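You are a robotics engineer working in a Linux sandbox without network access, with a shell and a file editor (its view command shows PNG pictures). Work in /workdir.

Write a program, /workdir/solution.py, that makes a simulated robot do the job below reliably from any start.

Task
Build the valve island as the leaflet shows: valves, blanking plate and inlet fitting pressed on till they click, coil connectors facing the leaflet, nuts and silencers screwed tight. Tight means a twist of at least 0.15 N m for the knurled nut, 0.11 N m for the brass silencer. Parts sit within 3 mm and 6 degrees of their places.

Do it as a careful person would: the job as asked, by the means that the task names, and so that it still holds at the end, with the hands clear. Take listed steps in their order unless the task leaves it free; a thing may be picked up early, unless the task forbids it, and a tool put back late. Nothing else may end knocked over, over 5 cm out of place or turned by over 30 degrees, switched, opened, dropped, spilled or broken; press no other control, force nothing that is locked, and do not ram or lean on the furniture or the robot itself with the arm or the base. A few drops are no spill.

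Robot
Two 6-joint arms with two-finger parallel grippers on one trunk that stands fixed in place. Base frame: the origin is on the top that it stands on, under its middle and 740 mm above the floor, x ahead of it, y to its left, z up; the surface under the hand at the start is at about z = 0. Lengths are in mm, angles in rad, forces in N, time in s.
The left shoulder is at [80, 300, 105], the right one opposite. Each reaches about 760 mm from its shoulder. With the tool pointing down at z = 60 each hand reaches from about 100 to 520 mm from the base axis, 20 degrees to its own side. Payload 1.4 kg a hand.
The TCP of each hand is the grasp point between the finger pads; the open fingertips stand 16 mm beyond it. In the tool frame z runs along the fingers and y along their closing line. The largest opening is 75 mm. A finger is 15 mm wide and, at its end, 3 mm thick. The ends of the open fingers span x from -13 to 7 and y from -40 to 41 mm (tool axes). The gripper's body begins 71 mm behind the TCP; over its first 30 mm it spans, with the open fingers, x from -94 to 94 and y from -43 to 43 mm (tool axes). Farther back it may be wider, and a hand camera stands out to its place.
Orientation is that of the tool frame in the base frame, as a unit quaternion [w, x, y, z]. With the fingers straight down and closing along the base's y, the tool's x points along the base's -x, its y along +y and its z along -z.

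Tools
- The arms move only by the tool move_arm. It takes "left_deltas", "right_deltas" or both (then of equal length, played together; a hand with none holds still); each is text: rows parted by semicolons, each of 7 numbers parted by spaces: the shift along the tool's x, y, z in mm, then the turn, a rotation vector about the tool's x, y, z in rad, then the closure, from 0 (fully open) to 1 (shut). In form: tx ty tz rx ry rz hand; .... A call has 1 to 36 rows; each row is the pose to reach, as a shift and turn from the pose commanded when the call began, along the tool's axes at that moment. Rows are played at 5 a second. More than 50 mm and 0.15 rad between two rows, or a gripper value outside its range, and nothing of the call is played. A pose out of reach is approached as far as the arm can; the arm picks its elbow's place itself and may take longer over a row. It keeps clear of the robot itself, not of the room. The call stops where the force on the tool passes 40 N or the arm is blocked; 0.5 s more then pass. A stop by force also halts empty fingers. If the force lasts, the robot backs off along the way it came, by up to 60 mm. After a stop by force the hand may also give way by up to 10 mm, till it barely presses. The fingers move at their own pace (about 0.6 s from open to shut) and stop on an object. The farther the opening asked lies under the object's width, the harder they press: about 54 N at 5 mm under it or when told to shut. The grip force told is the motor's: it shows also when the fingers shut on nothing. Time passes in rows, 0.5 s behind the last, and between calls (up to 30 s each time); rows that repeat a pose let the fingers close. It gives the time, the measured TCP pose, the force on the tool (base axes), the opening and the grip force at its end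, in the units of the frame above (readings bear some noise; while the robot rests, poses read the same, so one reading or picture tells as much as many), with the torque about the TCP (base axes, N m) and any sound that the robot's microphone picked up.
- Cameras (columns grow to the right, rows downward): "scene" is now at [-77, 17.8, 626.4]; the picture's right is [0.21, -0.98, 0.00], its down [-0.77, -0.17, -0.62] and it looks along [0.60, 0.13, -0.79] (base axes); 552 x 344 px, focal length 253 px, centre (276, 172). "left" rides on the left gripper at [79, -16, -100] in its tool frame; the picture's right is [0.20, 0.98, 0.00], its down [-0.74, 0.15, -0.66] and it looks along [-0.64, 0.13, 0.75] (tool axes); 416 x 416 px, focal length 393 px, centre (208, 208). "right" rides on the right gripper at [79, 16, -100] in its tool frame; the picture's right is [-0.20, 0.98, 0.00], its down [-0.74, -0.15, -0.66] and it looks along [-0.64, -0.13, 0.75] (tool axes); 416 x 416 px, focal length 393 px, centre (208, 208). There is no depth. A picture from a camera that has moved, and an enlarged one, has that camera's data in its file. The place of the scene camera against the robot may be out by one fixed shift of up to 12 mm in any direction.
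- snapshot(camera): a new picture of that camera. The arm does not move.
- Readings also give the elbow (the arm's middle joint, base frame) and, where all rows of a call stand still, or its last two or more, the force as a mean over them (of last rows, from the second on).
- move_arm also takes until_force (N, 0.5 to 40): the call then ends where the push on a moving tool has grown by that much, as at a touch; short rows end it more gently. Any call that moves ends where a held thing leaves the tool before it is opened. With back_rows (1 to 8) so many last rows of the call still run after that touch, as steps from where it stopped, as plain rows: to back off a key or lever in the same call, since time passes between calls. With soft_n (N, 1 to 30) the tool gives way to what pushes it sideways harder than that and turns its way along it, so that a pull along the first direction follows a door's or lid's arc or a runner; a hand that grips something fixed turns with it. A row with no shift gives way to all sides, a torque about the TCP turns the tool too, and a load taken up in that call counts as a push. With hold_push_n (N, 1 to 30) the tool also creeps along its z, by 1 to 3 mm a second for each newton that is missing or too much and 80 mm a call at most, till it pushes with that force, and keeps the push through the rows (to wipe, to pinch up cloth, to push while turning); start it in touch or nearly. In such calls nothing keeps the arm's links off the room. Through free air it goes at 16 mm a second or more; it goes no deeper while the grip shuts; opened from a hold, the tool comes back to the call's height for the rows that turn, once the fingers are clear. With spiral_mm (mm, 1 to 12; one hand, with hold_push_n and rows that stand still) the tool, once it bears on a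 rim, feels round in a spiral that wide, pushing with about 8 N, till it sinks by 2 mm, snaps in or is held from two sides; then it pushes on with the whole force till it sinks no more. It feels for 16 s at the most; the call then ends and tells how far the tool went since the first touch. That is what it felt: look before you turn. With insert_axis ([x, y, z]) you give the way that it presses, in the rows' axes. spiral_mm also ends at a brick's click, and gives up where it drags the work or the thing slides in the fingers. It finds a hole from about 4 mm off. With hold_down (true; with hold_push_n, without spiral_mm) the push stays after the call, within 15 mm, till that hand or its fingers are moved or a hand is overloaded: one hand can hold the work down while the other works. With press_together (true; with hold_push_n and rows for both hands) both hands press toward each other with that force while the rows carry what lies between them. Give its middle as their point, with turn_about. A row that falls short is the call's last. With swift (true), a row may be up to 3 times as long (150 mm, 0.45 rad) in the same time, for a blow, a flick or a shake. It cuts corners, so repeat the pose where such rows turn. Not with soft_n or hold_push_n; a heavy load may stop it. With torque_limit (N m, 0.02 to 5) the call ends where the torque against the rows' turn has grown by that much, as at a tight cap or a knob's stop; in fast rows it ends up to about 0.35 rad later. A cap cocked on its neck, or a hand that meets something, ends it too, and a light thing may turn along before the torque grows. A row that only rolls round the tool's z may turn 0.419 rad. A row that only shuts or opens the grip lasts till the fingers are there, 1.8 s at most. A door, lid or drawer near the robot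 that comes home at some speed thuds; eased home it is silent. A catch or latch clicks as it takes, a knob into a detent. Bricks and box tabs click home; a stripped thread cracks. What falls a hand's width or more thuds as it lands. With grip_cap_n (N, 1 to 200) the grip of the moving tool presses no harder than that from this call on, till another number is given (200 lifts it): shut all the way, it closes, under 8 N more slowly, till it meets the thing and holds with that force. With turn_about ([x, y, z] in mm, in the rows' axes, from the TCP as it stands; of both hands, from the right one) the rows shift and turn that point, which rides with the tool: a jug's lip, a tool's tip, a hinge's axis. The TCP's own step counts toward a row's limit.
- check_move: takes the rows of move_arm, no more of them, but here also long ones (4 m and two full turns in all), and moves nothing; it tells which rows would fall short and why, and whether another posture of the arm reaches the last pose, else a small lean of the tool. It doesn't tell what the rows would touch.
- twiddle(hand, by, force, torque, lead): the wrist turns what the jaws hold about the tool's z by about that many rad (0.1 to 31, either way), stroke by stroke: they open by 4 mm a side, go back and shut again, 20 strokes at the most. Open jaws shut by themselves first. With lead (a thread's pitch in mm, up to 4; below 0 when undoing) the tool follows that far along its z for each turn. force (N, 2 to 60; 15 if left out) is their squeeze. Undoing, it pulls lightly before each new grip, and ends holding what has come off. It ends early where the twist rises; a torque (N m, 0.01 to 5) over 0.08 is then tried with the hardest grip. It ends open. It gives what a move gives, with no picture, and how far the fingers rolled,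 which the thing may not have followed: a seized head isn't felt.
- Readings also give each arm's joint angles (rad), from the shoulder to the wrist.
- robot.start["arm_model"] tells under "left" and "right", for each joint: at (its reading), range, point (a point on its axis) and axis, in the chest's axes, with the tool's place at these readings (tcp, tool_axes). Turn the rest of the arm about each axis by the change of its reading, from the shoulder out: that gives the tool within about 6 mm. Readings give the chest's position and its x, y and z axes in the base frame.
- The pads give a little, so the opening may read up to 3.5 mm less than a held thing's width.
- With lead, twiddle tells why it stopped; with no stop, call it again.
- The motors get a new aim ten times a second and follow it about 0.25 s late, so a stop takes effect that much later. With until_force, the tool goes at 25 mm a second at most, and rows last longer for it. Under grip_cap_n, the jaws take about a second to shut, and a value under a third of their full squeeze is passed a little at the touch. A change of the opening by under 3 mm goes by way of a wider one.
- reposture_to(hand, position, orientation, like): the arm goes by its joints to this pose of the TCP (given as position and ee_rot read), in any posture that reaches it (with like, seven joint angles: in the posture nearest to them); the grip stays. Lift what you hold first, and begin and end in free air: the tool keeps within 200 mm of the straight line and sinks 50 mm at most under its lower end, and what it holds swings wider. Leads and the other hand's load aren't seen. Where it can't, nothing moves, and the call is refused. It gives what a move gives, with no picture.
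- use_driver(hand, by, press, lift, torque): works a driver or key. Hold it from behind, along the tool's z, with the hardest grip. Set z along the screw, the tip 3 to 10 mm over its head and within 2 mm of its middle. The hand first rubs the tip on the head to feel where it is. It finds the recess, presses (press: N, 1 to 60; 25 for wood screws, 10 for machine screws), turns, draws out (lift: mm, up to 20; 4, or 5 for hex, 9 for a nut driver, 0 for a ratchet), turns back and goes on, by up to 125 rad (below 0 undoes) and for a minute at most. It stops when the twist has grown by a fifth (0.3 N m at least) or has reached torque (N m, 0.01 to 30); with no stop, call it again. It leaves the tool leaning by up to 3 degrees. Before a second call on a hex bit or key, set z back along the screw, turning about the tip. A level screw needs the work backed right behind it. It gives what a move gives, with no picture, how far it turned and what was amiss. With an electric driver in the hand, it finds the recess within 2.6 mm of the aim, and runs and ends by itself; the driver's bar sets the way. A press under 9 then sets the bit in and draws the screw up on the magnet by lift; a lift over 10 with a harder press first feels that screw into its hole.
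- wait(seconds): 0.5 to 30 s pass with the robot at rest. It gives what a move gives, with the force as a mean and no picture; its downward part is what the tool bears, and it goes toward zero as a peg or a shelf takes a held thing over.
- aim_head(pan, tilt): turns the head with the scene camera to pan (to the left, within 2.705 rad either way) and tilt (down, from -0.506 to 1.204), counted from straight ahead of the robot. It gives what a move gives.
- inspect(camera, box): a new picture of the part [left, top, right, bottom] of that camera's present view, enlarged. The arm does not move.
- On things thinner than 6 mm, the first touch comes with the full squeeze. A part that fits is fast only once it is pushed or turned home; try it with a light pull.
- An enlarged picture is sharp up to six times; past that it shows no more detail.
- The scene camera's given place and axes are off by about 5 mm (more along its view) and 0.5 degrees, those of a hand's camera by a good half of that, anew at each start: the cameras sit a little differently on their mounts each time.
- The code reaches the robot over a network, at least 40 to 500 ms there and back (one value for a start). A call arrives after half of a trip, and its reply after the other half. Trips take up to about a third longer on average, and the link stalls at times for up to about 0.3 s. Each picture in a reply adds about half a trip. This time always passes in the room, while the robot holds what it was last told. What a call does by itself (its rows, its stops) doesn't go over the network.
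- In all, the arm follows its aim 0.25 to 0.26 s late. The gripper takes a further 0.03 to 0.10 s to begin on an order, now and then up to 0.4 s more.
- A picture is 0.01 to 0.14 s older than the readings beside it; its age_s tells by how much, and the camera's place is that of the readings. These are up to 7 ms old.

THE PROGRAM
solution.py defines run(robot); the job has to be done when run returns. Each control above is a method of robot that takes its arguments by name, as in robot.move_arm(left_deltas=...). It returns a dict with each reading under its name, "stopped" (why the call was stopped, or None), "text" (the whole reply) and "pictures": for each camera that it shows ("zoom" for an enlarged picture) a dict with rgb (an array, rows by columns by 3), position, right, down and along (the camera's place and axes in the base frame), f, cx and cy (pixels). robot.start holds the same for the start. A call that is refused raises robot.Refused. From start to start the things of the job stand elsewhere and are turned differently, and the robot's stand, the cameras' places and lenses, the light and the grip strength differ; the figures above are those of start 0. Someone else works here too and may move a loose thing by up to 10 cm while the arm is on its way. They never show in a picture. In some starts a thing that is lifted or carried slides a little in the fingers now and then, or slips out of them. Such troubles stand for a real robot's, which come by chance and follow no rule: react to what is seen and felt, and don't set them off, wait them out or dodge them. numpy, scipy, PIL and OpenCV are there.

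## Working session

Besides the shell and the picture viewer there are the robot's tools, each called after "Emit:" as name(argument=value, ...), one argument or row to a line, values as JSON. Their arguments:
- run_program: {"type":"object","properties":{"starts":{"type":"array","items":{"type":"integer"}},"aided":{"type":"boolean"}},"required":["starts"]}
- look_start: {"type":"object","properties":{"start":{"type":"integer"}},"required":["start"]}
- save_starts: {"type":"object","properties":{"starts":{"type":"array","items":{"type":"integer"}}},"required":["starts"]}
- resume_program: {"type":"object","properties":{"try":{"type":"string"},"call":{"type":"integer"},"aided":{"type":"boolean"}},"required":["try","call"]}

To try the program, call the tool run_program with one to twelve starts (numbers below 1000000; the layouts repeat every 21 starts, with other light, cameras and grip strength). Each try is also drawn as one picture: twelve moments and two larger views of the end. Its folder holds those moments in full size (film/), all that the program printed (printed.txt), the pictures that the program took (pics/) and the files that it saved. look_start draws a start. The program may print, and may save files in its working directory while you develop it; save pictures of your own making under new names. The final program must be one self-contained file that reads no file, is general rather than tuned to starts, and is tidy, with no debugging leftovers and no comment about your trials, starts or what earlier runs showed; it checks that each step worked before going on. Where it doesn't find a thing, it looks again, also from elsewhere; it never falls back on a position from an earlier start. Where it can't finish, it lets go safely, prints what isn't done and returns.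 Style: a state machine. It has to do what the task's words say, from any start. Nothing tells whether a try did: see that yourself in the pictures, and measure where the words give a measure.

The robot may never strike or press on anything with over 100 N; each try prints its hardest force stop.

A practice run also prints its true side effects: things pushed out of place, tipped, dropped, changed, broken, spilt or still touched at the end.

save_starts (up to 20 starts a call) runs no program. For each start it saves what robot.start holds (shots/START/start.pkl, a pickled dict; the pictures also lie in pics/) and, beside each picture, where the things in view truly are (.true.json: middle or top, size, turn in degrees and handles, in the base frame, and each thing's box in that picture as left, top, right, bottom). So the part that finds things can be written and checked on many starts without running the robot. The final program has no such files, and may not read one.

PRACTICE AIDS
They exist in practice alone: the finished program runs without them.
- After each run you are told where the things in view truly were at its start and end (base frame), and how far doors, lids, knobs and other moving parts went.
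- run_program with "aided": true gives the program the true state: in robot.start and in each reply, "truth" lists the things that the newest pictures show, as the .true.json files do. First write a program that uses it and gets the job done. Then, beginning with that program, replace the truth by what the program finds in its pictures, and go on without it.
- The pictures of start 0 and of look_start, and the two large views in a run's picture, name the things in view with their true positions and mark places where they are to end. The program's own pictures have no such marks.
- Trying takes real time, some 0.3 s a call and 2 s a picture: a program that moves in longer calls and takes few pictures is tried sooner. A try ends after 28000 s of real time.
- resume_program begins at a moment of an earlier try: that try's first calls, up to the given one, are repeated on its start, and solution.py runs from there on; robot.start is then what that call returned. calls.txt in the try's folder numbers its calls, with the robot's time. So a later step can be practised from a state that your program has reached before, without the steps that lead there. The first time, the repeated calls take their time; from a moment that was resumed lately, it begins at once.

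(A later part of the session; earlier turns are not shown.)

```bash
cd /workdir; cat src/c_parts.py; cat src/g_parts.py
```

```text
# ----------------------------------------------------------------------------------------------------------
# The things of the job. A part's frame lies in the middle of its underside.
# ----------------------------------------------------------------------------------------------------------

DECK = 40.0
STATIONS = -115.0 + 46.0 * np.arange(5)
EXHAUSTS, INLET = (-165.0, 165.0), 118.0
STEM_Y, COIL_HOLE_Y = 19.1, -6.0
VALVE_COLOURS = ("blue", "red", "green", "yellow")
PIN_HOLES = [(circle(r, 0.3, 0, y, 12)[::-1], "black") for y, r in ((-20, 4.3), (20, 3.1))]


def manifold_shape():
    """Its x runs along it and its y toward the leaflet."""
    solids, marks = [box(-185, 185, -38, 38, 6, DECK, "steel")], []
    for x in STATIONS:
        marks.append((rectangle(x - 12.5, x + 12.5, -34, 34, DECK + 0.3), "black"))
        marks += [(circle(2.5, DECK + 0.3, x, y, 12), "steel") for y in (-9, 0, 9)]
        solids += [drum(r, DECK + 5, DECK + 7.2, "steel", x, y, r - 1.25, 12) for y, r in ((-20, 4), (20, 2.75))]
    for x in (*EXHAUSTS, INLET):
        marks += [(circle(5.25, DECK, x), "black"), (rectangle(x - 14, x + 14, -31.5, -22.5, DECK), "white")]
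    return Shape(solids, marks)


def valve_shape(colour):
    return Shape([box(-12.9, 12.9, -35, 35, 0.4, 28, colour, 0.6), box(-12.9, 12.9, -34.5, 1.8, 28, 34, colour, 0.6),
                  drum(4.35, 28, 55.8, "chrome", y=STEM_Y, n=16), drum(3.85, 55.8, 64.2, "chrome", y=STEM_Y, n=16),
                  drum(3.85, 64.2, 66, "chrome", y=STEM_Y, top=3, n=16)],
                 [(rectangle(-11, 11, -31.1, -22.8, 34.1), "white"), (circle(2.85, 34.3, 0, -8, 12), "black"), *PIN_HOLES])


MANIFOLD = manifold_shape()
SHAPES = {colour: valve_shape(colour) for colour in VALVE_COLOURS}
SHAPES["plate"] = Shape([box(-12.9, 12.9, -35, 35, 0.4, 16, "grey", 0.6)],
                        [(rectangle(-11, 11, -31.1, -22.8, 16.1), "white"), *PIN_HOLES])
SHAPES["coil"] = Shape([box(-12, 12, -22, 10, 0, 28, "black", 1), box(-8.5, 8.5, 10, 22, 4, 24, "orange", 1.5)],
                       [(circle(4.8, z, 0, COIL_HOLE_Y)[::way], "black") for z, way in ((28, 1), (0, -1))])
COLLAR = Shape([drum(8, 0, 4, "steel")], [(circle(5.2, 0)[::-1], "black")])
SHAPES["nut"] = Shape(COLLAR.solids + [drum(11.2, 4, 15.6, "steel")], COLLAR.marks + [(circle(5.2, 16), "black")])
SHAPES["silencer"] = Shape([drum(4.5, 0, 9.5, "brass"), hexagon(18.2, 9.5, 17.2, "brass"),
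                            drum(8.45, 17.2, 40.9, "bronze", top=8), drum(8, 40.9, 43, "bronze", top=6.5)])
SHAPES["fitting"] = Shape([drum(4.8, 1.5, 14.6, "chrome"), hexagon(17.5, 14.6, 20.7, "chrome"),
                           drum(8.83, 20.7, 36.5, "azure"), drum(8.3, 36.9, 39.7, "azure")],
                          [(circle(3.9, 40), "black")])
MAIN_COLOUR = {"plate": "grey", "coil": "black", "nut": "steel", "silencer": "bronze", "fitting": "azure",
               **{colour: colour for colour in VALVE_COLOURS}}
COUNTS = {kind: {"coil": 4, "nut": 4, "silencer": 2}.get(kind, 1) for kind in SHAPES}
WEIGHTS = {"plate": 0.7, "coil": 0.7, "silencer": 0.4, "fitting": 0.2, "nut": 0.2, **dict.fromkeys(VALVE_COLOURS, 1.3)}
ROUND, REVERSIBLE = ("nut", "silencer", "fitting"), ("nut", "coil")

MANIFOLD_BASE, OUTLETS = Shape([box(-208, 208, -32, 32, 0, 9, "black")]), Shape([box(-135, 89, -53, -38, 12, 32, "blue")])
RACK = Shape([box(-75, 75, -16, 16, 0, 24, "steel")], [(circle(5.5, 24, x), "black") for x in (-45, 0, 45)])
SHEET, SHEET_SLOPE = Shape([box(-210, 210, 0, 298, -1, 0)]), 60 * DEG
EASEL = Shape([Solid(*([(x, y, z), (x, 195, z), (x, 195, 266), (x, 148, 266)] for x in (-210, 210)), colour)
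               for y, z, colour in ((-2, 0, "white"), (20, 39, "any"))])
BACK_BOARD = Shape([box(-720, 720, 468, 500, 0, 600)])
POLE = Shape([drum(50, 0, 12, n=12), box(-33, 33, -33, 33, 12, 75),
              Solid(circle(20, 0, n=8), circle(18, 560, -150, n=8))])


@functools.lru_cache(maxsize=None)
def rest_poses(kind):
    """The ways in which a part can lie on the table with its middle over the origin; upright comes first."""
    ups = [(0, 0, 1), (1, 0, 0), (0, 0.51, -0.86) if kind in VALVE_COLOURS else (0, 1e-6, -1)]
    ups += [] if kind in ROUND else [(-1, 0, 0), (0, 1, 0), (0, -1, 0)]
    shape, turns = SHAPES[kind], [align(unit(np.array(up, float)), UP) for up in ups]
    return [pose(R, np.r_[-(R @ shape.centre)[:2], 0 if R[2, 2] == 1 else -lowest([(shape, pose(R))])]) for R in turns]


def twins(kind):
    """The turns of a part after which it looks much the same; the first is none."""
    axes = {"plate": (0, 1, 2), "coil": (1,), "nut": (0,)}.get(kind, ())
    centre = 9.8 * UP if kind == "nut" else SHAPES[kind].centre
    return [pose()] + [about(rot(math.pi * np.eye(3)[axis]), centre) for axis in axes]


def finger_shape(width):
    """The fingers at this opening, in the tool's frame; the two tips come first."""
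    def ring(side, z, inner, outer):
        return [(x, side * (width / 2 + y), z) for x, y in (*inner, *outer)]

    tips, roots = [], []
    for side in (-1, 1):
        end = ring(side, 16, [(-4, -0.1), (7, -0.1)], [(5, 3.6), (-4, 3.6)])
        pad = ring(side, -11, [(-30.8, 0.5), (7, 0.5)], [(7, 7.7), (-22, 7.7)])
        root = ring(side, -60, [(-75, 0.5), (7, 0.5)], [(7, 26), (-65, 26)])
        tips.append(Solid(end, pad))
        roots.append(Solid(pad, root))
    return Shape(tips + roots)


def fingertip_outline(width):
    """The fingertips against the background, as the hand's camera sees them."""
    corners = [(7, 7.3, -11), (5.5, 3.3, 15.6), (5.5, 2, 16.4), (6.3, 0, 15.8), (-4, -0.1, 16), (-30.8, 0.5, -11)]
    return Outline([[(x, side * (width / 2 + y), z) for x, y, z in corners] for side in (-1, 1)])


GRIPPER = Shape([box(-99, 8, -43, 43, -92, -58), drum(32, -200, -92, x=-44, n=8)])
CAMERAS = {side: Shape([box(-13, 13, -14, 14, -15, 15).moved(pose(ry(-40 * DEG), (90, y, -115))),
                        Solid(rectangle(-17, -13, -12, 12, -136), rectangle(78, 88, y - 10, y + 10, -112))])
           for side, y in (("left", -18), ("right", 18))}
FOOT = Shape([box(-36, 36, -100, 100, 0, 8), drum(40, 8, 60, n=12), drum(58, 60, 140, n=12)])
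LINKS = [Shape([box(-36, 36, -38, 38, -36, 264)]),
         Shape([box(-98, 45, -50, 50, -45, 90), box(-92, -28, -33, 33, 90, 278)]),
         Shape([box(-72, 34, -42, 42, -34, 108)])]




# ----------------------------------------------------------------------------------------------------------
# Finding the loose parts
# ----------------------------------------------------------------------------------------------------------

# Each material's tones against the table's: in full light, in shade, and their spread. Chrome mirrors any.
MATERIALS = {
    "table": ((0.12, 0, 0), (-0.6, 0.02, 0), (0.12, 0.05, 0.03)),
    "white": ((0.45, -0.33, -0.03), (0.9, -0.35, -0.03), (0.18, 0.06, 0.03)),
    "steel": ((0.1, -0.37, -0.035), (-0.25, -0.1, -0.01), (0.28, 0.06, 0.03)),
    "grey": ((-0.3, -0.35, -0.05), (-0.8, -0.15, -0.03), (0.15, 0.06, 0.03)),
    "black": ((-0.8, -0.3, -0.04), (-1.5, 0.05, 0), (0.22, 0.13, 0.045)),
    "blue": ((-0.25, -1.25, -0.07), (-1.05, -0.7, -0.11), (0.25, 0.15, 0.06)),
    "azure": ((0.2, -1.15, 0), (-0.7, -1.0, -0.09), (0.2, 0.15, 0.06)),
    "green": ((-0.4, -0.58, 0.48), (-1.15, -0.2, 0.33), (0.25, 0.13, 0.1)),
    "red": ((-0.45, 0.7, -0.47), (-1.2, 0.9, -0.4), (0.25, 0.18, 0.07)),
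    "orange": ((-0.1, 0.6, -0.24), (-0.9, 0.65, -0.17), (0.2, 0.15, 0.05)),
    "yellow": ((-0.15, 0.75, 0.32), (-0.85, 1.1, 0.38), (0.25, 0.2, 0.08)),
    "bronze": ((0.15, 0.28, 0.08), (-0.8, 0.4, 0.09), (0.2, 0.07, 0.03)),
    "brass": ((-0.2, 0.5, 0.15), (-0.9, 0.9, 0.24), (0.3, 0.18, 0.06)),
}
COLOURLESS = ("white", "steel", "grey", "black")

# From these qualities on, a find may be a part, is one, and plainly lies flat on the table.
DOUBTFUL, CERTAIN, PLAIN = 0.1, 0.22, 0.42

# From these qualities on, a find on or against other things is worth a closer look, and is a part.
STRAY_LIKELY, STRAY_FOUND = 0.3, 0.55

# How far a part that rests on the table may be shifted and turned from a guess.
ON_TABLE = (3, 3, 0.5, 0.004, 0.004, 0.08)


def table_colour(picture, M):
    """The table's colour to this camera, taken from beside the manifold."""
    pixels = plane_pixels(picture, M, np.arange(-220, 221, 6), np.r_[-130:-70:4, 65:100:4]).reshape(-1, 2)
    colours = sample(picture.rgb, pixels[None, picture.shows(pixels)])[0] + 1.0
    colours = colours[colours[:, 0] > 0.6 * np.percentile(colours[:, 0], 80)]
    return np.median(colours, 0).astype(np.float32)


def fill(canvas, pixels, value):
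    cv2.fillConvexPoly(canvas, cv2.convexHull((pixels.clip(-2e4, 2e4) * 16).astype(np.int32)), value, shift=4)


def window(image, corner, shape):
    return cv2.warpAffine(image, np.c_[np.eye(2), -corner], tuple(shape[::-1]), flags=cv2.INTER_NEAREST)


def disc(radius):
    return cv2.getStructuringElement(cv2.MORPH_ELLIPSE, (2 * int(radius) + 1,) * 2)


class Evidence:
    """For each material, a map of how much each pixel speaks for it (up to 1) or against it (down to -1)."""

    def __init__(self, picture, table, centre, known):
        self.full, self.known = picture, known
        self.picture = picture = picture.reduced(min(1.0, 0.8 / picture.scale(centre)))
        self.scale = picture.scale(centre)
        ratio = picture.rgb / table
        tones = np.log(ratio + 0.05) @ TONES
        bare = (np.abs(tones[..., 1:]) < [0.12, 0.06]).all(-1, keepdims=True) * ratio[..., 1:2] ** 2 + np.float32(1e-5)
        around = (2 * int(45 * self.scale) + 1,) * 2
        ratio = ratio * cv2.blur(bare, around)[..., None] / cv2.blur((ratio - 1) * (bare - 1e-5) + bare, around)
        tones = np.log((ratio + 0.12) / 1.12) @ TONES
        likely = {}
        for name, (light, shade, spread) in MATERIALS.items():
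            x, way = ((tones - light) / spread).astype(np.float32), np.float32(np.subtract(shade, light) / spread)
            x -= np.clip(x @ way / (way @ way), 0, 1)[..., None] * way
            likely[name] = (1 + np.sum(x * x, -1) / 5) ** -3
        likely["steel"] = np.maximum(likely["steel"], 0.8 * likely["white"])
        best = np.max(list(likely.values()), 0) + 0.02
        table = likely.pop("table") / best
        self.for_, self.table = {name: p / best for name, p in likely.items()}, table
        self.for_["chrome"] = np.maximum(self.for_["steel"], 0.3 * (1 - table))
        self.covered, self.maps = np.zeros(table.shape, bool), {}
        self.discount_known()

    def discount_known(self):
        """Strikes out the known things, and what is too wide for a part."""
        for shape, T, margin in self.known:
            self.explain(shape, T, margin)
        wide = cv2.morphologyEx(np.uint8((self.table < 0.5) & ~self.covered), cv2.MORPH_OPEN, disc(32 * self.scale))
        self.strike(cv2.dilate(wide, disc(3 * self.scale)) > 0, COLOURLESS)

    def strike(self, mask, names):
        self.covered |= mask
        self.maps = {}
        for name in names:
            self.for_[name][mask] = 0

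    def explain(self, shape, T, margin):
        """Takes away what a known thing accounts for."""
        for colour in {s.colour for s in shape.solids}:
            mask = np.zeros(self.table.shape, np.uint8)
            for solid in shape.solids:
                corners = apply(T, solid.corners)
                if solid.colour == colour and ((corners - self.picture.eye) @ self.picture.camera[:3, 2]).max() > 30:
                    fill(mask, self.picture.project(corners), 1)
            if mask.any():
                names = self.for_ if colour == "any" else (*COLOURLESS, colour or "black")
                self.strike(cv2.dilate(mask, disc(margin * self.scale + 0.5)) > 0, names)

    def __getitem__(self, name):
        if name not in self.maps:
            strange = (1 - np.maximum(self.for_[name], self.table)) * ~self.covered
            self.maps[name] = self.for_[name] - (name != "chrome") * (self.table + 0.3 * strange)
        return self.maps[name]

    def paint(self, shape, T):
        """The shape's materials, a small canvas with their numbers from 1 on, and its corner in the picture."""
        eye, k = apply(inv(T), self.picture.eye), shape.stack_axis
        patches = [(s.corners, s.colour) for s in sorted(shape.solids, key=lambda s: -abs(eye[k] - s.centre[k]))]
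        patches = [(self.picture.project(apply(T, ring)), name) for ring, name in patches + shape.seen_marks(eye)]
        pixels, names = np.vstack([p for p, _ in patches]), sorted({name for _, name in patches})
        corner = np.floor(pixels.min(0))
        canvas = np.zeros((pixels.max(0) - corner + 2).clip(1, 400).astype(int)[::-1], np.uint8)
        for patch, name in patches:
            fill(canvas, patch - corner - 0.4 * unit(patch - patch.mean(0)), names.index(name) + 1)
        return names, canvas, corner

    def slid(self, shape, T, n):
        """A shape's scores in mm2 as it is slid in the picture by up to n pixels, and its area."""
        names, canvas, corner = self.paint(shape, T)
        scores = sum(cv2.matchTemplate(window(self[name], corner - n, np.add(canvas.shape, 2 * n)),
                                       np.float32(canvas == i + 1), cv2.TM_CCORR) for i, name in enumerate(names))
        return scores / self.scale ** 2, np.count_nonzero(canvas) / self.scale ** 2

    def match(self, shape, T, span=0.0):
        """Slides a shape over the table by up to span mm. Gives its best score, its area and its pose there."""
        n, middle = int(span * self.scale), apply(T, shape.centre)
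        scores, area = self.slid(shape, T, n)
        moved = self.picture.on_level(self.picture.project(middle) + cv2.minMaxLoc(scores)[3] - n, middle[2]) - middle
        return scores.max(), area, shift(*moved) @ T

    def stands_out(self, shape, T):
        """From 0 to 1, how far the shape is ringed by bare table."""
        (_, canvas, corner), n = self.paint(shape, T), int(5 * self.scale) + 2
        inside = np.pad(np.uint8(canvas > 0), n)
        ring = cv2.dilate(inside, disc(n)) > cv2.dilate(inside, disc(n / 2))
        return float(window(self.table, corner - n, ring.shape)[ring].mean()) if ring.any() else 0.0

    def denies(self, shape, T):
        """Whether the picture shows bare table where the shape should be."""
        _, canvas, corner = self.paint(shape, T)
        return canvas.any() and window(self.table, corner, canvas.shape)[canvas > 0].mean() > 0.75

    def patches(self, kind):
        """How much of this part's colour there is round each pixel."""
        return cv2.GaussianBlur(self[MAIN_COLOUR[kind]].clip(0), (0, 0), 0.25 * SHAPES[kind].radius * self.scale)

    def seeds(self, kind):
        """The places over the table where there is a patch of this part's colour."""
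        shape, blurred = SHAPES[kind], self.patches(kind)
        peaks = (blurred > 0.3) & (blurred >= cv2.dilate(blurred, disc(0.7 * shape.radius * self.scale)))
        return self.picture.on_level(np.argwhere(peaks)[:, ::-1], min(0.7 * shape.high[2], 22))


class Novelty(Evidence):
    """Evidence for a part that may lie in front of known things: where these show, they count like the table."""

    def discount_known(self):
        picture, names, patches = self.picture, ["table", "any", *self.for_], []
        for shape, T, _ in self.known:
            rings = [(s.corners, s.colour) for s in shape.solids] + shape.seen_marks(apply(inv(T), picture.eye))
            patches += [(apply(T, ring), name if name and shape not in (EASEL, OUTLETS) else "any") for ring, name in rings]
        canvas = np.zeros(self.table.shape, np.uint8)
        for ring, name in sorted(patches, key=lambda p: (round(p[0][:, 2].max(), 1), -norm(p[0].mean(0) - picture.eye))):
            if ((ring - picture.eye) @ picture.camera[:3, 2]).max() > 30:
                fill(canvas, picture.project(ring), names.index(name))
        expected = {name: cv2.dilate(np.uint8(canvas == i), disc(2 * self.scale + 0.5)) for i, name in enumerate(names)}
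        self.strike(expected["any"] > 0, self.for_)
        self.table = np.max([self.table * ~self.covered] + [p * expected[name] for name, p in self.for_.items()], 0)
        self.for_ = {name: np.maximum(p, 0.3 * (1 - self.table) * ~self.covered) if name in COLOURLESS else p
                     for name, p in self.for_.items()}


class Part:
    """A loose part as it was last seen: the area in mm2 that spoke for it, and how well it fitted, from 0 to 1."""

    checked = spaced = stray = False

    def __init__(self, kind, T, score, quality):
        self.kind, self.shape, self.T, self.score, self.quality = kind, SHAPES[kind], T, score, quality

    @property
    def middle(self):
        return apply(self.T, self.shape.centre)

    @property
    def merit(self):
        return self.score * self.quality

    def confirm(self, close_up, covers):
        """A find that shows little of its colour counts all the same if an enlarged picture shows its edges."""
        fit = fit_edges(self.shape, self.T, [close_up], ON_TABLE, covers, reach=3, rounds=6)
        trace("confirm", self.kind, self.quality, self.middle, fit.support, fit.count)
        show("confirm", close_up, [(self.shape, fit.T)], covers)
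        if fit.support * min(1, fit.count / 90) > 0.7:
            self.T, self.quality = fit.T, PLAIN

    def flip(self):
        """Takes a coil or a nut to lie the other way up on the same spot."""
        T = self.T @ twins(self.kind)[1]
        self.T = shift(z=lowest([(self.shape, self.T)]) - lowest([(self.shape, T)])) @ T

    def overlaps(self, other):
        return norm(self.middle - other.middle) < 14 or gap([(self.shape, self.T)], [(other.shape, other.T)], 0) < -3


def telltale(kind, T, picture, covers):
    """How plainly a close-up shows what tells a part's way up: a nut's collar, or the lettering high on a coil's back."""
    if kind == "nut":
        return slide_scores(COLLAR, T, picture, 0.1, 0.3, [*covers, (SHAPES[kind], T, -0.5)])[0].max()
    back = T @ pose(rx(math.pi / 2), (0, -22, 17.8))
    line = sample(picture.tones[..., 0], plane_pixels(picture, back, np.arange(-7, 7, 0.4), np.arange(-1.2, 1.3, 0.4)))
    return np.median(np.abs(np.diff(line)).max(0)) * (unit(apply(inv(back), picture.eye))[2] > 0.3)


def guess_poses(evidence, kind, seed):
    """The few ways to lie near the seed that suit the picture's colours best."""
    shape, guesses = SHAPES[kind], []
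    for rest in rest_poses(kind):
        yaws = [0] if kind in ROUND and abs(rest[2, 2]) > 0.9 else np.arange(12) * 30 * DEG
        guesses += [evidence.match(shape, pose(rz(yaw), seed * [1, 1, 0]) @ rest, 8 + 0.5 * shape.radius) for yaw in yaws]
    guesses.sort(key=lambda g: -g[0])
    poses = []
    for score, area, T in [g for g in guesses if upright(g[2])][:3] + [g for g in guesses if not upright(g[2])][:8]:
        if score > 0.12 * area and score > (0.5 if upright(T) else 0.75) * guesses[0][0]:
            for step in (0,) if kind in ROUND and abs(T[2, 2]) > 0.9 else (10, 4):
                turned = [about(rz(a * DEG), apply(T, shape.centre)) @ T for a in {-step, 0, step}]
                T = max((evidence.match(shape, U, 5) for U in turned), key=lambda g: g[0])[2]
            if all(norm(offset(T, other)[3:]) > 15 * DEG for other in poses):
                poses.append(T)
    return poses


def upright(T):
    return T[2, 2] > 0.95


def rate(evidence, kind, fit, odds):
    score, area, _ = evidence.match(SHAPES[kind], fit.T)
    score *= fit.support * odds * (1 if upright(fit.T) else 0.75)
    ring = min(1.0, evidence.stands_out(SHAPES[kind], fit.T) / 0.6)
    return Part(kind, fit.T, score, score / max(area, 1) * ring ** (1.5 if MAIN_COLOUR[kind] in COLOURLESS else 0.5))


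def find_parts(evidence, kinds, centre, radius, expected):
    """The parts of these kinds that lie on the table and reach to within a radius of the centre.

    A part is more likely to lie as it is expected to than in any other way.
    """
    guesses, found = [(p.kind, evidence.match(p.shape, p.T, 14)[2], 1.2) for p in expected], []
    for kind in kinds:
        for seed in evidence.seeds(kind):
            if norm((seed - centre)[:2]) < radius + SHAPES[kind].radius:
                guesses += [(kind, T, 1) for T in guess_poses(evidence, kind, seed)]
    candidates = [(kind, fit_edges(SHAPES[kind], T, [evidence.full], ON_TABLE, evidence.known, reach=3, rounds=4), odds)
                  for kind, T, odds in guesses]
    while True:
        parts = [rate(evidence, *candidate) for candidate in candidates]
        parts = [p for p in parts if p.quality > DOUBTFUL and not any(p.overlaps(other) for other in found)]
        if not parts:
            return found
        found.append(max(parts, key=lambda p: p.score))
        evidence.explain(found[-1].shape, found[-1].T, 2)


def match_views(views, shape, T, span):
    """Shifts a shape by up to span mm to where its colours and edges suit several pictures best. Gives score and pose."""
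    middle, total = apply(T, shape.centre), 0
    steps = np.mgrid[(slice(-span, span, (int(span) | 1) * 1j + 2j),) * 3].reshape(3, -1).T
    steps = steps[norm(steps) <= span]
    for view in views:
        edges = slide_scores(shape, T, view.picture, span, 1)[0]
        colours, area = view.slid(shape, T, len(edges) // 2)
        slides = view.picture.project(middle + steps) - view.picture.project(middle)
        total = total + sample(edges + 0.5 * colours / max(area, 1), slides[None] + len(edges) // 2)[0]
    return total.max() / len(views), shift(*steps[total.argmax()]) @ T


def guess_stray(views, kind, seed):
    """The few poses near the seed, of all the ways that a part can be turned, that suit the pictures best."""
    shape, guesses = SHAPES[kind], []
    ups = [up for up in itertools.product((-1, 1e-6, 1), repeat=3) if norm(up) > 0.5]
    for up in ry(np.linspace(1e-6, math.pi - 1e-6, 7))[..., 2] if kind in ROUND else unit(np.array(ups)):
        for yaw in range(0, 1 if kind in ROUND and abs(up[2]) > 0.99 else 360, 15 if np.abs(up).max() > 0.99 else 30):
            R = rz(yaw * DEG) @ align(up, UP)
            guesses.append(match_views(views, shape, pose(R, seed - R @ shape.centre), 10 + 0.3 * shape.radius))
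    guesses = sorted(guesses, key=lambda guess: -guess[0])[:10]
    for step, axis in itertools.product((12, 6), np.eye(3)):
        guesses = [max(guess, *(match_views(views, shape, about(rot(axis * a * DEG), apply(guess[1], shape.centre)) @ guess[1], 4)
                                for a in (-step, step)), key=lambda guess: guess[0]) for guess in guesses]
    return guesses


def stray_seeds(views, kind, centre, span, fixed):
    """The places on or by the table and the fixed things at which several pictures show something new of a part's colour."""
    radius = SHAPES[kind].radius
    points = centre * [1, 1, 0] + np.mgrid[-span:span + 1:5, -span:span + 1:5, 8:140:5].reshape(3, -1, 27).transpose(1, 2, 0)
    pixels = [view.picture.project(points) for view in views]
    colour = np.sort([sample(view.patches(kind), p) * view.picture.shows(p) for view, p in zip(views, pixels)], 0)
    worth = (colour[-2] + colour.mean(0)) / 2
    worth, points = worth[worth > 0.1], points[worth > 0.1]
    room = np.min([points[:, 2]] + [other.distance(apply(inv(T), points)) for other, T, _ in fixed], 0)
    worth[(room < 3) | (room > 0.7 * radius + 5)] = 0
    while worth.any():
        seed = points[worth.argmax()]
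        worth[norm(points - seed) < radius + 8] = 0
        yield seed


def find_stray(views, kind, centre, fixed, span):
    """A part that lies in any way on or against other things near the centre, from pictures of several sides; or None."""
    shape, covers, pictures = SHAPES[kind], [(other, T, -0.3) for other, T, _ in fixed], [view.full for view in views]
    seeds, found = itertools.islice(stray_seeds(views, kind, centre, span, fixed), int(2 + span / shape.radius / 2)), []
    guesses = sorted((guess for seed in seeds for guess in guess_stray(views, kind, seed)), key=lambda guess: -guess[0])
    for (_, T), twin in itertools.product(guesses[:12], twins(kind)):
        T = fit_edges(shape, T @ twin, pictures, [5, 5, 5, 0.15, 0.15, 0.15], covers, reach=4, rounds=7).T
        fits = [fit_edges(shape, T, [picture], [1, 1, 1, 0.01, 0.01, 0.01], covers, 2, rounds=3) for picture in pictures]
        support = sum(f.support * f.count for f in fits) / (sum(f.count for f in fits) + 15)
        room = min(gap([(shape, T)], fixed, 12), lowest([(shape, T)]))
        found.append(Part(kind, T, support * views[0].match(shape, T)[1], support - 0.03 * max(abs(room) - 3, 0)))
    return max(found, key=lambda part: part.quality, default=None)
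```

```bash
cd /workdir; cat src/e_arm.py; cat devtail.py | head -150
```

```text
# ----------------------------------------------------------------------------------------------------------
# The arms
# ----------------------------------------------------------------------------------------------------------

UPPER_ARM, FOREARM, FOREARM_BEND, WRIST_LINK = 264.0, math.hypot(245, 60), math.atan2(60, 245), 74.0
SHOULDER_OUT, SHOULDER_UP = 20.0, 105.0
WRIST_TO_TCP = np.array([44.0, 0.0, 166.3])
PAD, TIP = np.array([-2.0, 0.0, 8.0]), np.array([1.0, 0.0, 16.0])
FULL_OPENING, EMPTY = 75.0, 4.0

# What separates the true arm from its motors: six joint offsets, a shift and a tilt of its foot against the head
# camera's view, and the sag of the three pitch joints. The robot's readings are set to be right in one posture.
ERROR_USUAL = np.r_[0, 0, 0, -2 * DEG, np.zeros(10)]
ERROR_SPREAD = np.r_[np.array([1, 1, 1, 3.5, 2, 3]) * DEG, 9, 9, 5, np.array([0.4, 0.4, 0.4, 0.4, 0.5]) * DEG]
TRUE_POSTURE = np.array([0.0, 0.44, 1.33, 1.38, 0.0, 0.0])

# The joints are springs (N mm per rad) with friction: they stop short of their aim, and a pulse must pass a floor.
STIFFNESS = np.array([80, 80, 80, 10, 10, 10]) * 1000.0
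FRICTION_LAG = np.array([0.38, 0.16, 0.88, 0.68, 0.72, 0.74]) * DEG
PULSE_FLOOR, PULSE_GAIN = np.array([1.35, 1.45, 1.4, 1.05, 1.05, 1.18]), np.array([1.6, 1.35, 1.45, 2.1, 2.2, 1.9])


class Trouble(Exception):
    """A step did not work; the state machine decides what to do about it."""


def quaternion_matrix(q):
    q = np.asarray(q, float)
    return rot(unit(q[1:]) * 2 * math.atan2(norm(q[1:]), q[0]))


def matrix_quaternion(T):
    v = rotvec(T)
    return [math.cos(norm(v) / 2), *map(float, unit(v) * math.sin(norm(v) / 2))]


def pointing_down(yaw, tilt=0.0):
    """The tool's orientation with its fingers down, their ends swung by tilt toward the heading yaw."""
    return rz(yaw) @ ry(math.pi - tilt)


class Arm:
    """One arm. Its joints q are: azimuth, shoulder, elbow, wrist pitch, wrist swing and roll, alike on both sides."""

    def __init__(self, robot, side):
        self.robot, self.side = robot, side
        self.sign = -1 if side == "left" else 1
        self.foot = np.r_[robot.start["arm_model"][side]["point"][0][:2], 0.0]
        ranges = np.array(robot.start["arm_model"][side]["range"])[[0, 1, 3, 4, 5, 6]]
        ranges[0], ranges[4] = np.sort(self.sign * ranges[0]), ranges[4] - math.pi / 2
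        ranges[2, 0] = FOREARM_BEND + 4 * DEG
        self.low, self.high = ranges.T
        self.errors, self.bias, self.stand = ERROR_USUAL, self.reading_bias(ERROR_USUAL), self.foot_error(ERROR_USUAL)
        self.sightings, self.mount_support = [], 0.5
        self.opening, self.clicks = FULL_OPENING, []
        self.table, self.load, self.calibrated = None, None, False
        self.note(robot.start)
        self.commanded = self.told
        self.swung_out, self.drawn_in = self.parking(-self.sign * 70 * DEG, 262), self.parking(self.q[0], 142)
        self.home = self.drawn_in
        self.mount = self.told_mount = inv(self.told) @ Picture(robot.start["pictures"][side]).camera

    # Kinematics

    def link_poses(self, q):
        """The upper arm at the shoulder, the forearm at the elbow, the wrist and the tool, for one posture or many."""
        azimuth, shoulder, elbow, pitch, swing, roll = np.transpose(q)
        turn, hand = rz(azimuth), rx(swing) @ rz(roll)
        upper = pose(turn @ ry(shoulder), self.foot + turn @ [SHOULDER_OUT, 0, SHOULDER_UP])
        fore = upper @ pose(ry(elbow), (0, 0, UPPER_ARM))
        wrist = fore @ pose(ry(pitch), (-FOREARM * math.sin(FOREARM_BEND), 0, FOREARM * math.cos(FOREARM_BEND)))
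        return upper, fore, wrist, wrist @ pose(hand, hand @ WRIST_TO_TCP + WRIST_LINK * UP)

    def tool_pose(self, q):
        return self.link_poses(q)[3]

    def joints_for(self, T):
        """The inverse of tool_pose, for one pose or many; where one is out of reach, the arm stretches toward it."""
        x, y, z = (T[..., :3, 3] - T[..., :3, :3] @ WRIST_TO_TCP - self.foot).T
        radius, rows = np.hypot(x, y), np.swapaxes(T.T, 0, 1)
        ahead, aside = (x * rows[0] + y * rows[1]) / radius, (x * rows[1] - y * rows[0]) / radius
        pitch = np.arctan2(ahead[2], rows[2, 2]) % (2 * math.pi)
        out, up = radius - SHOULDER_OUT - WRIST_LINK * np.sin(pitch), z - SHOULDER_UP - WRIST_LINK * np.cos(pitch)
        cosine = (out * out + up * up - UPPER_ARM ** 2 - FOREARM ** 2) / (2 * UPPER_ARM * FOREARM)
        bend = np.arccos(np.clip(cosine, -1, 1))
        shoulder = np.arctan2(out, up) - np.arctan2(FOREARM * np.sin(bend), UPPER_ARM + FOREARM * np.cos(bend))
        elbow = bend + FOREARM_BEND
        return np.array([np.arctan2(y, x), shoulder, elbow, pitch - shoulder - elbow,
                         -np.arcsin(np.clip(aside[2], -1, 1)), np.arctan2(aside[0], aside[1])]).T

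    @staticmethod
    def joint_errors(q, errors):
        levers = np.sin(np.cumsum(q[..., 1:4], -1) - [0, FOREARM_BEND, 0]) - [0, 1, 0]
        loads = levers @ np.array([[1, 0, 0], [0.5, 1, 0], [0.2, 0.4, 1]])
        return errors[:6] + (errors[11:] * loads) @ np.eye(3, 6, 1)

    def foot_error(self, errors):
        R = rx(errors[9]) @ ry(errors[10])
        return pose(R, self.foot + errors[6:9] - R @ self.foot)

    def reading_bias(self, errors):
        """The shift from the tool's pose as the robot tells it to where the motors alone would put it."""
        q = TRUE_POSTURE
        return shift(*(self.tool_pose(q) - self.tool_pose(q + self.joint_errors(q, errors)))[:3, 3])

    def true_pose(self, q):
        return self.stand @ self.tool_pose(q + self.joint_errors(q, self.errors))

    def reckoned(self, q):
        """The joints as the robot reckons them; it is these that it keeps within their ranges and off itself."""
        return self.joints_for(inv(self.bias) @ self.tool_pose(q))

    def rooms(self, q):
        """How far each joint is from its ends; the elbow needs more room toward the straight arm."""
        both = np.array([q + self.joint_errors(q, self.errors), self.reckoned(q)])
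        return np.minimum((both - self.low) / [1, 1, 4, 1, 1, 1], self.high - both).min(0)

    def postures(self, T):
        """The joints that truly bring the tool to one pose or many, and the least room that they have to their ends."""
        true = self.joints_for(inv(self.stand) @ T)
        q = true - self.joint_errors(true - self.errors[:6], self.errors)
        return q, self.rooms(q).min(-1)

    def solve(self, T, margin=DEG):
        q, room = self.postures(T)
        if np.min(room) < margin:
            raise Trouble("a pose is out of reach")
        return q

    def above(self, T, heights):
        """Postures so far over the pose T, along the pads; the tool leans where it has to, and backs off the arm's base."""
        out = (T[:3, 3] - self.foot) * [1, 1, 0]
        leaning = np.array([nudge(T, np.r_[0, 0, 0, np.cross(unit(out), UP) * lean * DEG]) for lean in range(45)])
        way = UP + np.clip((150 - norm(out)) / 50, 0, 1) * unit(out)
        way -= T[:3, 1] * (way @ T[:3, 1])
        options = (self.postures(shift(*way * height) @ leaning) for height in heights)
        return [q[np.argmax(np.minimum(room, 2.5 * DEG))] for q, room in options]

    def parking(self, azimuth, radius):
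        return self.joints_for(pose(pointing_down(azimuth), self.foot + rz(azimuth) @ [radius, 0, 140]))

    def shapes_at(self, poses, opening):
        hand = (finger_shape(round(opening)), GRIPPER, CAMERAS[self.side])
        return [(shape, poses[3]) for shape in hand] + list(zip(LINKS, poses))[::-1]

    def body(self, q, opening):
        """The shapes of the fingers, the gripper, the camera, the wrist, the forearm and the upper arm."""
        return self.shapes_at(self.stand @ np.array(self.link_poses(q + self.joint_errors(q, self.errors))), opening)

    def self_gap(self, q, arms):
        """How far, as the robot reckons it, the hand keeps off the pole, the arm's own base and the other arm, parked."""
        body = self.shapes_at(self.link_poses(self.reckoned(q)), 40)
        robot = [(POLE, pose()), body[5]] + [(FOOT, shift(*arm.foot)) for arm in arms]
        robot += [link for arm in arms if arm is not self for link in arm.body(arm.home, arm.width)]
        return gap(body[:4], robot, 45)

    def jacobian(self, q, point=(0, 0, 0)):
        """Shift of a point of the tool, and turn of the tool, for each joint."""
        at = shift(*point)
        here = self.true_pose(q) @ at
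        return np.array([offset(T, here) for T in self.true_pose(q + 1e-5 * np.eye(6)) @ at]).T / 1e-5

    @property
    def q(self):
        return self.joints_for(self.bias @ self.told)

    @property
    def aim(self):
        return self.joints_for(self.bias @ self.commanded)

    @property
    def tool(self):
        return self.true_pose(self.q)

    def learn(self, tool, spread):
        """Takes in where the camera says that the tool truly is, and fits the arm's errors to all such sightings."""
        spread = spread + np.diag(np.array([0.8, 0.8, 0.8, 0.004, 0.004, 0.004]) ** 2)
        others = [s for s in self.sightings if apart(s[0], self.told, 200) > 30]
        self.sightings = others[:4] + others[4:][-12:] + [(self.told, tool, np.linalg.inv(np.linalg.cholesky(spread)))]
        told, seen, whitening = zip(*self.sightings)

        def misses(scaled):
            errors = ERROR_USUAL + scaled * ERROR_SPREAD
            q = self.joints_for(self.reading_bias(errors) @ told)
            expected = self.foot_error(errors) @ self.tool_pose(q + self.joint_errors(q, errors))
            return np.array([white @ offset(a, b) for white, a, b in zip(whitening, seen, expected)])

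        scaled = (self.errors - ERROR_USUAL) / ERROR_SPREAD
        for turn in range(3):
            miss = misses(scaled)
            trust = 1 / np.sqrt(1 + (norm(miss) / 6) ** 2) if turn else np.ones(len(miss))
            J = np.array([((misses(scaled + d) - miss) * trust[:, None]).ravel() / 1e-4
                          for d in 1e-4 * np.eye(len(scaled))]).T
            scaled = scaled - np.linalg.solve(J.T @ J + np.eye(len(scaled)),
                                              J.T @ (miss * trust[:, None]).ravel() + scaled)
        self.errors = ERROR_USUAL + scaled * ERROR_SPREAD
        self.bias, self.stand = self.reading_bias(self.errors), self.foot_error(self.errors)

    # Readings and pictures

    def note(self, reply):
        self.told = pose(quaternion_matrix(reply[self.side + "_ee_rot"]), reply[self.side + "_position"])
        self.width, self.squeeze = reply[self.side + "_gripper_width"], reply[self.side + "_grasp_force"]
        self.force, self.moment = np.array(reply[self.side + "_ft_force"]), np.array(reply[self.side + "_moment"])
        self.text, self.stopped = reply["text"], reply["stopped"]
        self.listen(reply)

    def listen(self, reply):
        """Notes where the hand was when a catch was heard to take hold (snap) or to let go (pop)."""
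        sounds = re.findall(r"snap|pop", " ".join(re.findall(r"heard:.*", reply["text"])))
        self.clicks += [(apply(self.tool, PAD), sound) for sound in sorted(sounds, reverse=True)]

    def picture(self, points=None, margin=0.0):
        """A picture of the hand's camera once it has stopped swaying, enlarged round these points if any are given."""
        for _ in range(4):
            if points is None:
                reply = self.robot.snapshot(camera=self.side)
            else:
                whole = Picture(self.robot.start["pictures"][self.side], self.tool @ self.mount)
                reply = self.robot.inspect(camera=self.side, box=zoom_box(whole, points, margin))
            picture = Picture(reply["pictures"][self.side if points is None else "zoom"])
            self.listen(reply)
            before, self.told = self.told, picture.camera @ inv(self.told_mount)
            picture.camera = self.tool @ self.mount
            if apart(before, self.told, 200) < 3:
                break
            trace("swaying", apart(before, self.told, 200))
            self.note(self.robot.wait(seconds=0.5))
        return picture

    def covers(self, margin=1.0):
        """The fingers, the gripper and the load, as things that hide edges from the hand's camera."""
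        load = [(self.load.shape, self.tool @ self.load.T, margin)] if self.load else []
        return [(finger_shape(round(self.width, 1)), self.tool, margin), (GRIPPER, self.tool, margin)] + load

    def find_fingers(self):
        """Finds the camera's true place on the hand from the open fingertips."""
        tool, outline = self.tool, fingertip_outline(self.width)
        tips = apply(tool, [[0, side * self.width / 2, 6] for side in (-1, 1)])
        pictures, fits = [self.picture(tip, 18) for tip in tips], []
        for tip, picture in zip(tips, pictures):
            slid = apply(search(outline, tool, picture, tip, 11, grain=0.5) @ inv(tool), tip) - tip
            fits.append(fit_edges(outline, shift(*slid) @ tool, pictures, [4, 4, 4, 1e-5, 1e-5, 1e-5], reach=4, rounds=7))
        fit = max(fits, key=lambda f: f.support)
        trace("finger fit", [f.support for f in fits])
        show("finger0", pictures[0], [(outline, fit.T)])
        show("finger1", pictures[1], [(outline, fit.T)])
        if fit.support > self.mount_support:
            self.mount, self.mount_support = inv(fit.T) @ tool @ self.mount, fit.support

    # Moving

    def anchor(self):
        """Makes the pose that the arm stands in the commanded one, so that the next rows start from a known pose."""
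        T = self.tool_pose(np.clip(self.joints_for(self.told), self.low + DEG, self.high - DEG))
        try:
            self.note(self.robot.reposture_to(hand=self.side, position=T[:3, 3].tolist(),
                                              orientation=matrix_quaternion(T)))
            self.commanded = T
        except self.robot.Refused:
            if self.stopped or "out of reach" in self.text:
                self.commanded = self.told

    def rows(self, poses, openings):
        """The text that commands these poses; a turn runs on past half a circle, rather than jump to the other side."""
        rows, turn = [], np.zeros(3)
        for D, opening in zip(inv(self.commanded) @ poses, openings):
            turns = rotvec(D) - np.outer([0, 2 * math.pi], unit(rotvec(D)))
            turn = turns[norm(turns - turn).argmin()]
            rows.append(" ".join(f"{v:.6f}" for v in (*D[:3, 3], *turn, 1 - opening / FULL_OPENING)))
        return "; ".join(rows)

    def in_steps(self, path, pace=1):
        """The poses to command for a row of postures, with as many put between as the length of a row asks for."""
        steps = [self.commanded]
        for a, b in zip([self.aim, *path], path):
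            n, excess = 0, 2.0
            while excess > 1:
                n = max(n + 1, int(n * excess))
                poses = self.tool_pose(self.reckoned(np.linspace(a, b, n + 1)).clip(self.low + 0.004, self.high - 0.004))
                moves = np.array([offset(B, A) for A, B in zip(poses, poses[1:])])
                excess = max(norm(moves[:, :3]).max() / 42, norm(moves[:, 3:]).max() / 0.13) / pace
            steps += list(poses[1:])
        return np.array(steps[1:])

    def play(self, path, opening=None, pace=1.0, pressing=False, **options):
        """Commands a row of joint postures, with what it takes to bear the load. False if the arm fell short."""
        if self.load:
            path = [self.pushing(q, -WEIGHTS[self.load.kind], self.load.middle) for q in path]
        if pace > 1:
            options["swift"] = True
        steps = self.in_steps(path, pace)
        wanted = np.atleast_1d(self.opening if opening is None else opening).clip(0, FULL_OPENING)
        openings = np.r_[wanted, np.full(len(steps) - len(wanted), wanted[-1])]
        for i in range(0, len(steps), 36):
            rows = self.rows(steps[i:i + 36], openings[i:i + 36])
            self.note(self.robot.move_arm(**{self.side + "_deltas": rows}, **options))
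            self.commanded, self.opening = steps[i:i + 36][-1], float(openings[i:i + 36][-1])
            if self.load and self.width < EMPTY:
                raise Trouble(f"the {self.load.kind} has slipped out")
            if self.stopped and "blocked" not in self.stopped and not pressing:
                raise Trouble(f"the {self.side} arm was stopped: {self.stopped}")
            if self.stopped or "out of reach" in self.text:
                self.anchor()
                return False
        return True

    def permits(self, path, last=36):
        """Whether the robot, which keeps the arm off itself, would play so many last rows of a path in full."""
        steps = self.in_steps(path, 2.5)
        if len(steps) > 36:
            steps = np.concatenate([steps[np.linspace(0, len(steps) - 11, 26).astype(int)], steps[-10:]])
        reply = self.robot.check_move(**{self.side + "_deltas": self.rows(steps, [self.opening] * len(steps))})
        short = re.search(r"fall short: row [\d, ]*?(\d+) \(", reply["text"])
        return not short or int(short[1]) <= len(steps) - last

    @staticmethod
    def lag(q, ways):
        """How far friction holds each joint back when it moves these ways; it grows with the weight on the joint."""
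        upper, fore, hand = np.sin(np.cumsum(q[1:4]) - [0, FOREARM_BEND, 0])
        weight = np.abs([0, upper + 0.7 * fore + 0.15 * hand, 1, hand, 0, 0])
        return ways * (FRICTION_LAG + weight * ([0, 1.02, 0, 0.2, 0, 0] - ways * [0, 0.22, 0.1, 0.15, 0, 0]) * DEG)

    def settle(self, T, point=(0, 0, 0), across=0.4, along=2.0, turn=1.0 * DEG):
        """Brings a point of the tool to where the pose T has it, within so much across and along the way it dips.

        Friction holds a joint against small commands, so it is tapped along by short pulses, and only as many
        joints as the remaining miss needs are moved.
        """
        def excess(d):
            return max(norm(d[:2]), abs(d[2]), norm(d[3:]))

        boost = np.ones(6)
        for _ in range(12):
            q = self.q
            J, measure = self.jacobian(q, point), np.eye(6)
            measure[:2, 2] = -J[:2, 1] / J[2, 1]
            measure /= np.array([across, across, along, turn, turn, turn])[:, None]
            J, miss = measure @ J, measure @ offset(T @ shift(*point), self.tool @ shift(*point))
            if excess(miss) < 1:
                return True
            for joints in ([3, 4], [0, 3], [0, 3, 4, 5], [0, 1, 3, 4, 5], [0, 1, 2, 3, 4, 5]):
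                free = np.isin(range(6), joints)
                for _ in range(2):
                    A = J * free
                    step = np.linalg.solve(A.T @ A + np.eye(6) / (6 * DEG) ** 2, A.T @ miss)
                    free &= self.rooms(q + step + self.lag(q, np.sign(step))) > 0
                if excess(miss - J @ step) < 0.75:
                    break
            step *= min(1.0, 2.5 * DEG / np.abs(step).max()) * (np.abs(step) > 0.03 * DEG)
            lag = self.lag(q, np.sign(step)) * boost
            rows = [lag * PULSE_FLOOR + PULSE_GAIN * step]
            if np.abs(step[:3]).max() > 0.6 * DEG:
                rows = [lag + step * share for share in (0.5, 1, 1)]
            if not step.any() or not self.play(q + [*rows, step]):
                return False
            short = (step - (self.q - q)) * np.sign(step) / (np.abs(step) + 0.1 * DEG)
            boost = (boost + 0.18 * short.clip(-1, 1)).clip(0.6, 1.7)
        return False

    def line(self, start, end, step):
        """Joint postures along the straight way between two true poses of the tool."""
        d = offset(end, start)
        n = int(max(norm(d[:3]) / step, norm(d[3:]) / 0.1)) + 1
        return self.solve(np.array([nudge(start, d * (i + 1) / n) for i in range(n)]), -2 * DEG)

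    def follow(self, path, opening=None, pace=1.0):
        """Plays a path with each joint sent ahead by what friction holds it back."""
        ways = np.clip(np.diff([self.q, *path], axis=0) / (0.4 * DEG), -1, 1)
        ahead = [q + 0.9 * self.lag(q, way) for q, way in zip(path, ways)]
        return self.play(ahead + [ahead[-1], path[-1]], opening, pace)

    def dip(self, depth, point):
        """Lowers a point of the tool by the shoulder alone, which keeps it from drifting sideways; below zero it rises."""
        q, shoulder = self.q, np.eye(6)[1]
        angle = -depth / self.jacobian(q, point)[2, 1]
        lag, shares = self.lag(q, np.sign(angle) * shoulder), np.linspace(0, 1, int(abs(depth) / 2) + 2)[1:]
        self.play([q + lag + shoulder * angle * share for share in shares])

    def pushing(self, q, force, point):
        """The aim with which a point of the tool bears down with this force while the joints stand at q."""
        return q - self.jacobian(q, point)[2] * force / STIFFNESS

    def push(self, force, point):
        aim = self.pushing(self.q, force, point)
        self.play([*np.linspace(self.aim, aim, 4)[1:], aim], pressing=True)

    def grip(self, openings, force=200.0):
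        """Moves the fingers through these openings while the joints rest where they are."""
        return self.play([self.q] * len(openings), openings, grip_cap_n=force)




# ---------------- development only ----------------
import os, pickle, time, traceback, sys
_LOG = []; _S = {'n': 0, 'pic': 0, 't': 0, 'rec': []}
def _fmt(a):
    if isinstance(a, (float, np.floating)): return '%.2f' % a
    if isinstance(a, np.ndarray): return '[' + ' '.join('%.1f' % v for v in a.ravel()) + ']'
    if isinstance(a, (list, tuple)): return '(' + ' '.join(map(_fmt, a)) + ')'
    return str(a)
def trace(*a):
    if not _LOG: _LOG.append(open('log.txt', 'w'))
    print(*map(_fmt, a), file=_LOG[0], flush=True)
def d6(d): return np.r_[d[:3], d[3:] / DEG]
def _pd(pic): return {'png': cv2.imencode('.png', pic.rgb)[1], 'f': pic.f, 'middle': pic.middle, 'camera': pic.camera, 'covers': getattr(pic, 'covers', [])}
def show(name, pic, items, covers=()):
    if name == 'stray':
        _dump({'pics': [_pd(p) for p in pic], 'args': covers, 'poses': [T for _, T in items], 'truth': _S.get('truth'), 'M': _S['job'].world.M}, 's%04d.pkl' % _S['n'])
        for i, p in enumerate(pic): show('stray%d' % i, p, items)
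        return
    im = (pic.rgb[..., ::-1] * 1.2).clip(0, 255).astype('u1').copy()
    for shape, T in items:
        for u in pic.project(apply(T, edge_points(shape, T, pic, covers)[0])):
            cv2.circle(im, (int(u[0] * 16), int(u[1] * 16)), 10, (0, 255, 0), -1, cv2.LINE_AA, 4)
    t = '%d %s' % (_S['n'], name)
    cv2.putText(im, t, (3, 14), 0, .45, (0, 0, 0), 3); cv2.putText(im, t, (3, 14), 0, .45, (0, 255, 255), 1)
    cv2.imwrite('o%04d_%s.jpg' % (_S['n'], name), im)
    _dump({'name': name, 'png': cv2.imencode('.png', pic.rgb)[1], 'f': pic.f, 'middle': pic.middle, 'camera': pic.camera,
           'poses': [T for _, T in items], 'kinds': [next((k for k in SHAPES if SHAPES[k] is s), None) for s, _ in items],
           'tool': _S['job'].arm.tool, 'width': _S['job'].arm.width, 'truth': _S.get('truth')}, 'r%04d_%s.pkl' % (_S['n'], name))
def _named():
    g = globals(); d = {k: v for k, v in g.items() if isinstance(v, (Shape, type)) and getattr(v, '__module__', __name__) == Shape.__module__ or k in ('Thread', 'State')}
    d.update({'S_' + k: v for k, v in SHAPES.items()}); d['robot'] = _S.get('robot'); return d
def _dump(o, fn):
    ids = {id(v): k for k, v in _named().items() if v is not None}
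    with open(fn, 'wb') as f:
        class P(pickle.Pickler):
            def persistent_id(s, x): return ids.get(id(x))
        P(f).dump(o)
def _load(fn):
    d = _named()
    class U(pickle.Unpickler):
        def persistent_load(s, k): return d[k]
    return U(open(fn, 'rb')).load()
class _Stop(BaseException): pass
class _Spy:
    def __init__(s, robot): s._r = robot; s.start = robot.start; s.Refused = robot.Refused
    def __getattr__(s, k):
        f = getattr(s._r, k)
        def g(**kw):
            _S['n'] += 1
            try: r = f(**kw)
            except s.Refused as e: trace('   #%d' % _S['n'], k, 'REFUSED', str(e)[:200]); raise
            if r.get('truth'): _S['truth'] = r['truth']
            _S['t'] = r.get('time_s', _S['t'])
            if k not in ('snapshot', 'inspect'):
                h = kw.get('hand') or ('right' if 'right_deltas' in kw else 'left')
                x = ' | '.join(l for l in r['text'].split('\n') if not l.startswith(('right_', 'left_', 'chest', 'head', 'time_s', 'stops so far')) and 'joints allow' not in l)
                trace('   #%d' % _S['n'], k, kw.get(h + '_deltas', '').count(';') + 1, 't', r.get('time_s'), 'F', r.get(h + '_ft_force'), 'M', r.get(h + '_moment'), 'w', r.get(h + '_gripper_width'), r.get(h + '_grasp_force'), r.get(h + '_position'))
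                if x.strip(): trace('  !%d' % _S['n'], x[:300])
            return r
        return g
def checkpoint(job, state):
    _S['job'] = job; job.head.whole._tones = None
    trace('==', _S['n'], 't%d' % _S['t'], state.name, job.slot or '', '| cpu', int(time.process_time()), 'MB', __import__('resource').getrusage(0).ru_maxrss // 1024)
    _dump((job, state.name), 'c%04d.pkl' % _S['n'])
    if HOOK(job, state): raise _Stop()
def run(robot):
    robot = _S['robot'] = _Spy(robot)
    try:
        if RESUME:
            d = '/workdir/runs/%s/' % RESUME[0]
            robot.start = pickle.load(open(d + 'start.pkl', 'rb')); _S['n'] = RESUME[1]
            job, name = _load(d + 'c%04d.pkl' % RESUME[1]); state = State[RESUME[2] if len(RESUME) > 2 else name]
        else:
            job, state = Job(robot), State.FIND_MANIFOLD
        pickle.dump(robot.start, open('start.pkl', 'wb')); _S['job'] = job
        job.run(state)
    except _Stop: trace('stopped by hook')
    except Exception: trace(traceback.format_exc()); print(traceback.format_exc()[-300:])
```

```bash
cd /workdir; ./lf 042_start138 230 300 | cut -c1-200 | head -70
```

```text
== 244 t452 CHOOSE silencer
 244 t452 VERIFY silencer;island 0.84 120 [1.5 1.3 -0.5 0.1 0.1 0.3];seated 0.87 0.90 287 [-0.1 -0.2 0.7 -0.2 0.4 -29.9]
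 246 t452 CHOOSE silencer
 246 t452 EXAMINE silencer;examine silencer ((0.91 [1.6 1.3 0.0 0.0 0.0 -3.7]))
 249 t457 CHOOSE silencer
 249 t457 FETCH silencer;fetch left silencer tilt -49.95 width 16 34 9.00 True;swaying 3.16;locate 0.60 [10.9 1.7 7.0 0.2 1.7 -1.5];locate 0.77 [0.1 -1.0 -1.2 0 -0.5 -0.2];  !267 left hand out of reac
 272 t496 RECOVER silencer;  !273 stopped (left hand): the arm was blocked (hand on something outside); the commanded pose is n;  !274 stopped in row 1 (left hand): the arm was blocked (hand on someth
 275 t502 RECOVER silencer;  !276 stopped (left hand): the arm was blocked (hand on something outside); the commanded pose is n;  !277 stopped in row 1 (left hand): the arm was blocked (hand on someth
 278 t508 RECOVER silencer;  !279 stopped (left hand): the arm was blocked (hand on something outside); the commanded pose is n;  !280 stopped in row 1 (left hand): the arm was blocked (hand on someth
 281 t513 RECOVER silencer;  !282 stopped (left hand): the arm was blocked (hand on something outside); the commanded pose is n;  !283 left hand out of reach, approached as far as the arm can: row 1 (
 284 t518 RECOVER silencer;  !285 stopped (left hand): the arm was blocked (hand on something outside); the commanded pose is n;  !286 left hand out of reach, approached as far as the arm can: row 1 (
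 287 t522 RECOVER silencer
 289 t525 SET_DOWN silencer;TROUBLE no clear way for the left arm
 289 t525 RECOVER silencer
 291 t529 SET_DOWN silencer;load astray 0.00;swaying 3.36;load 0.00 [-50.6 0.0 110.3 0.0 -30.0 0] 18.80;set down [2.2 0.9 -6.1 0 0.9 -0.2];  !304 heard: thud;
```

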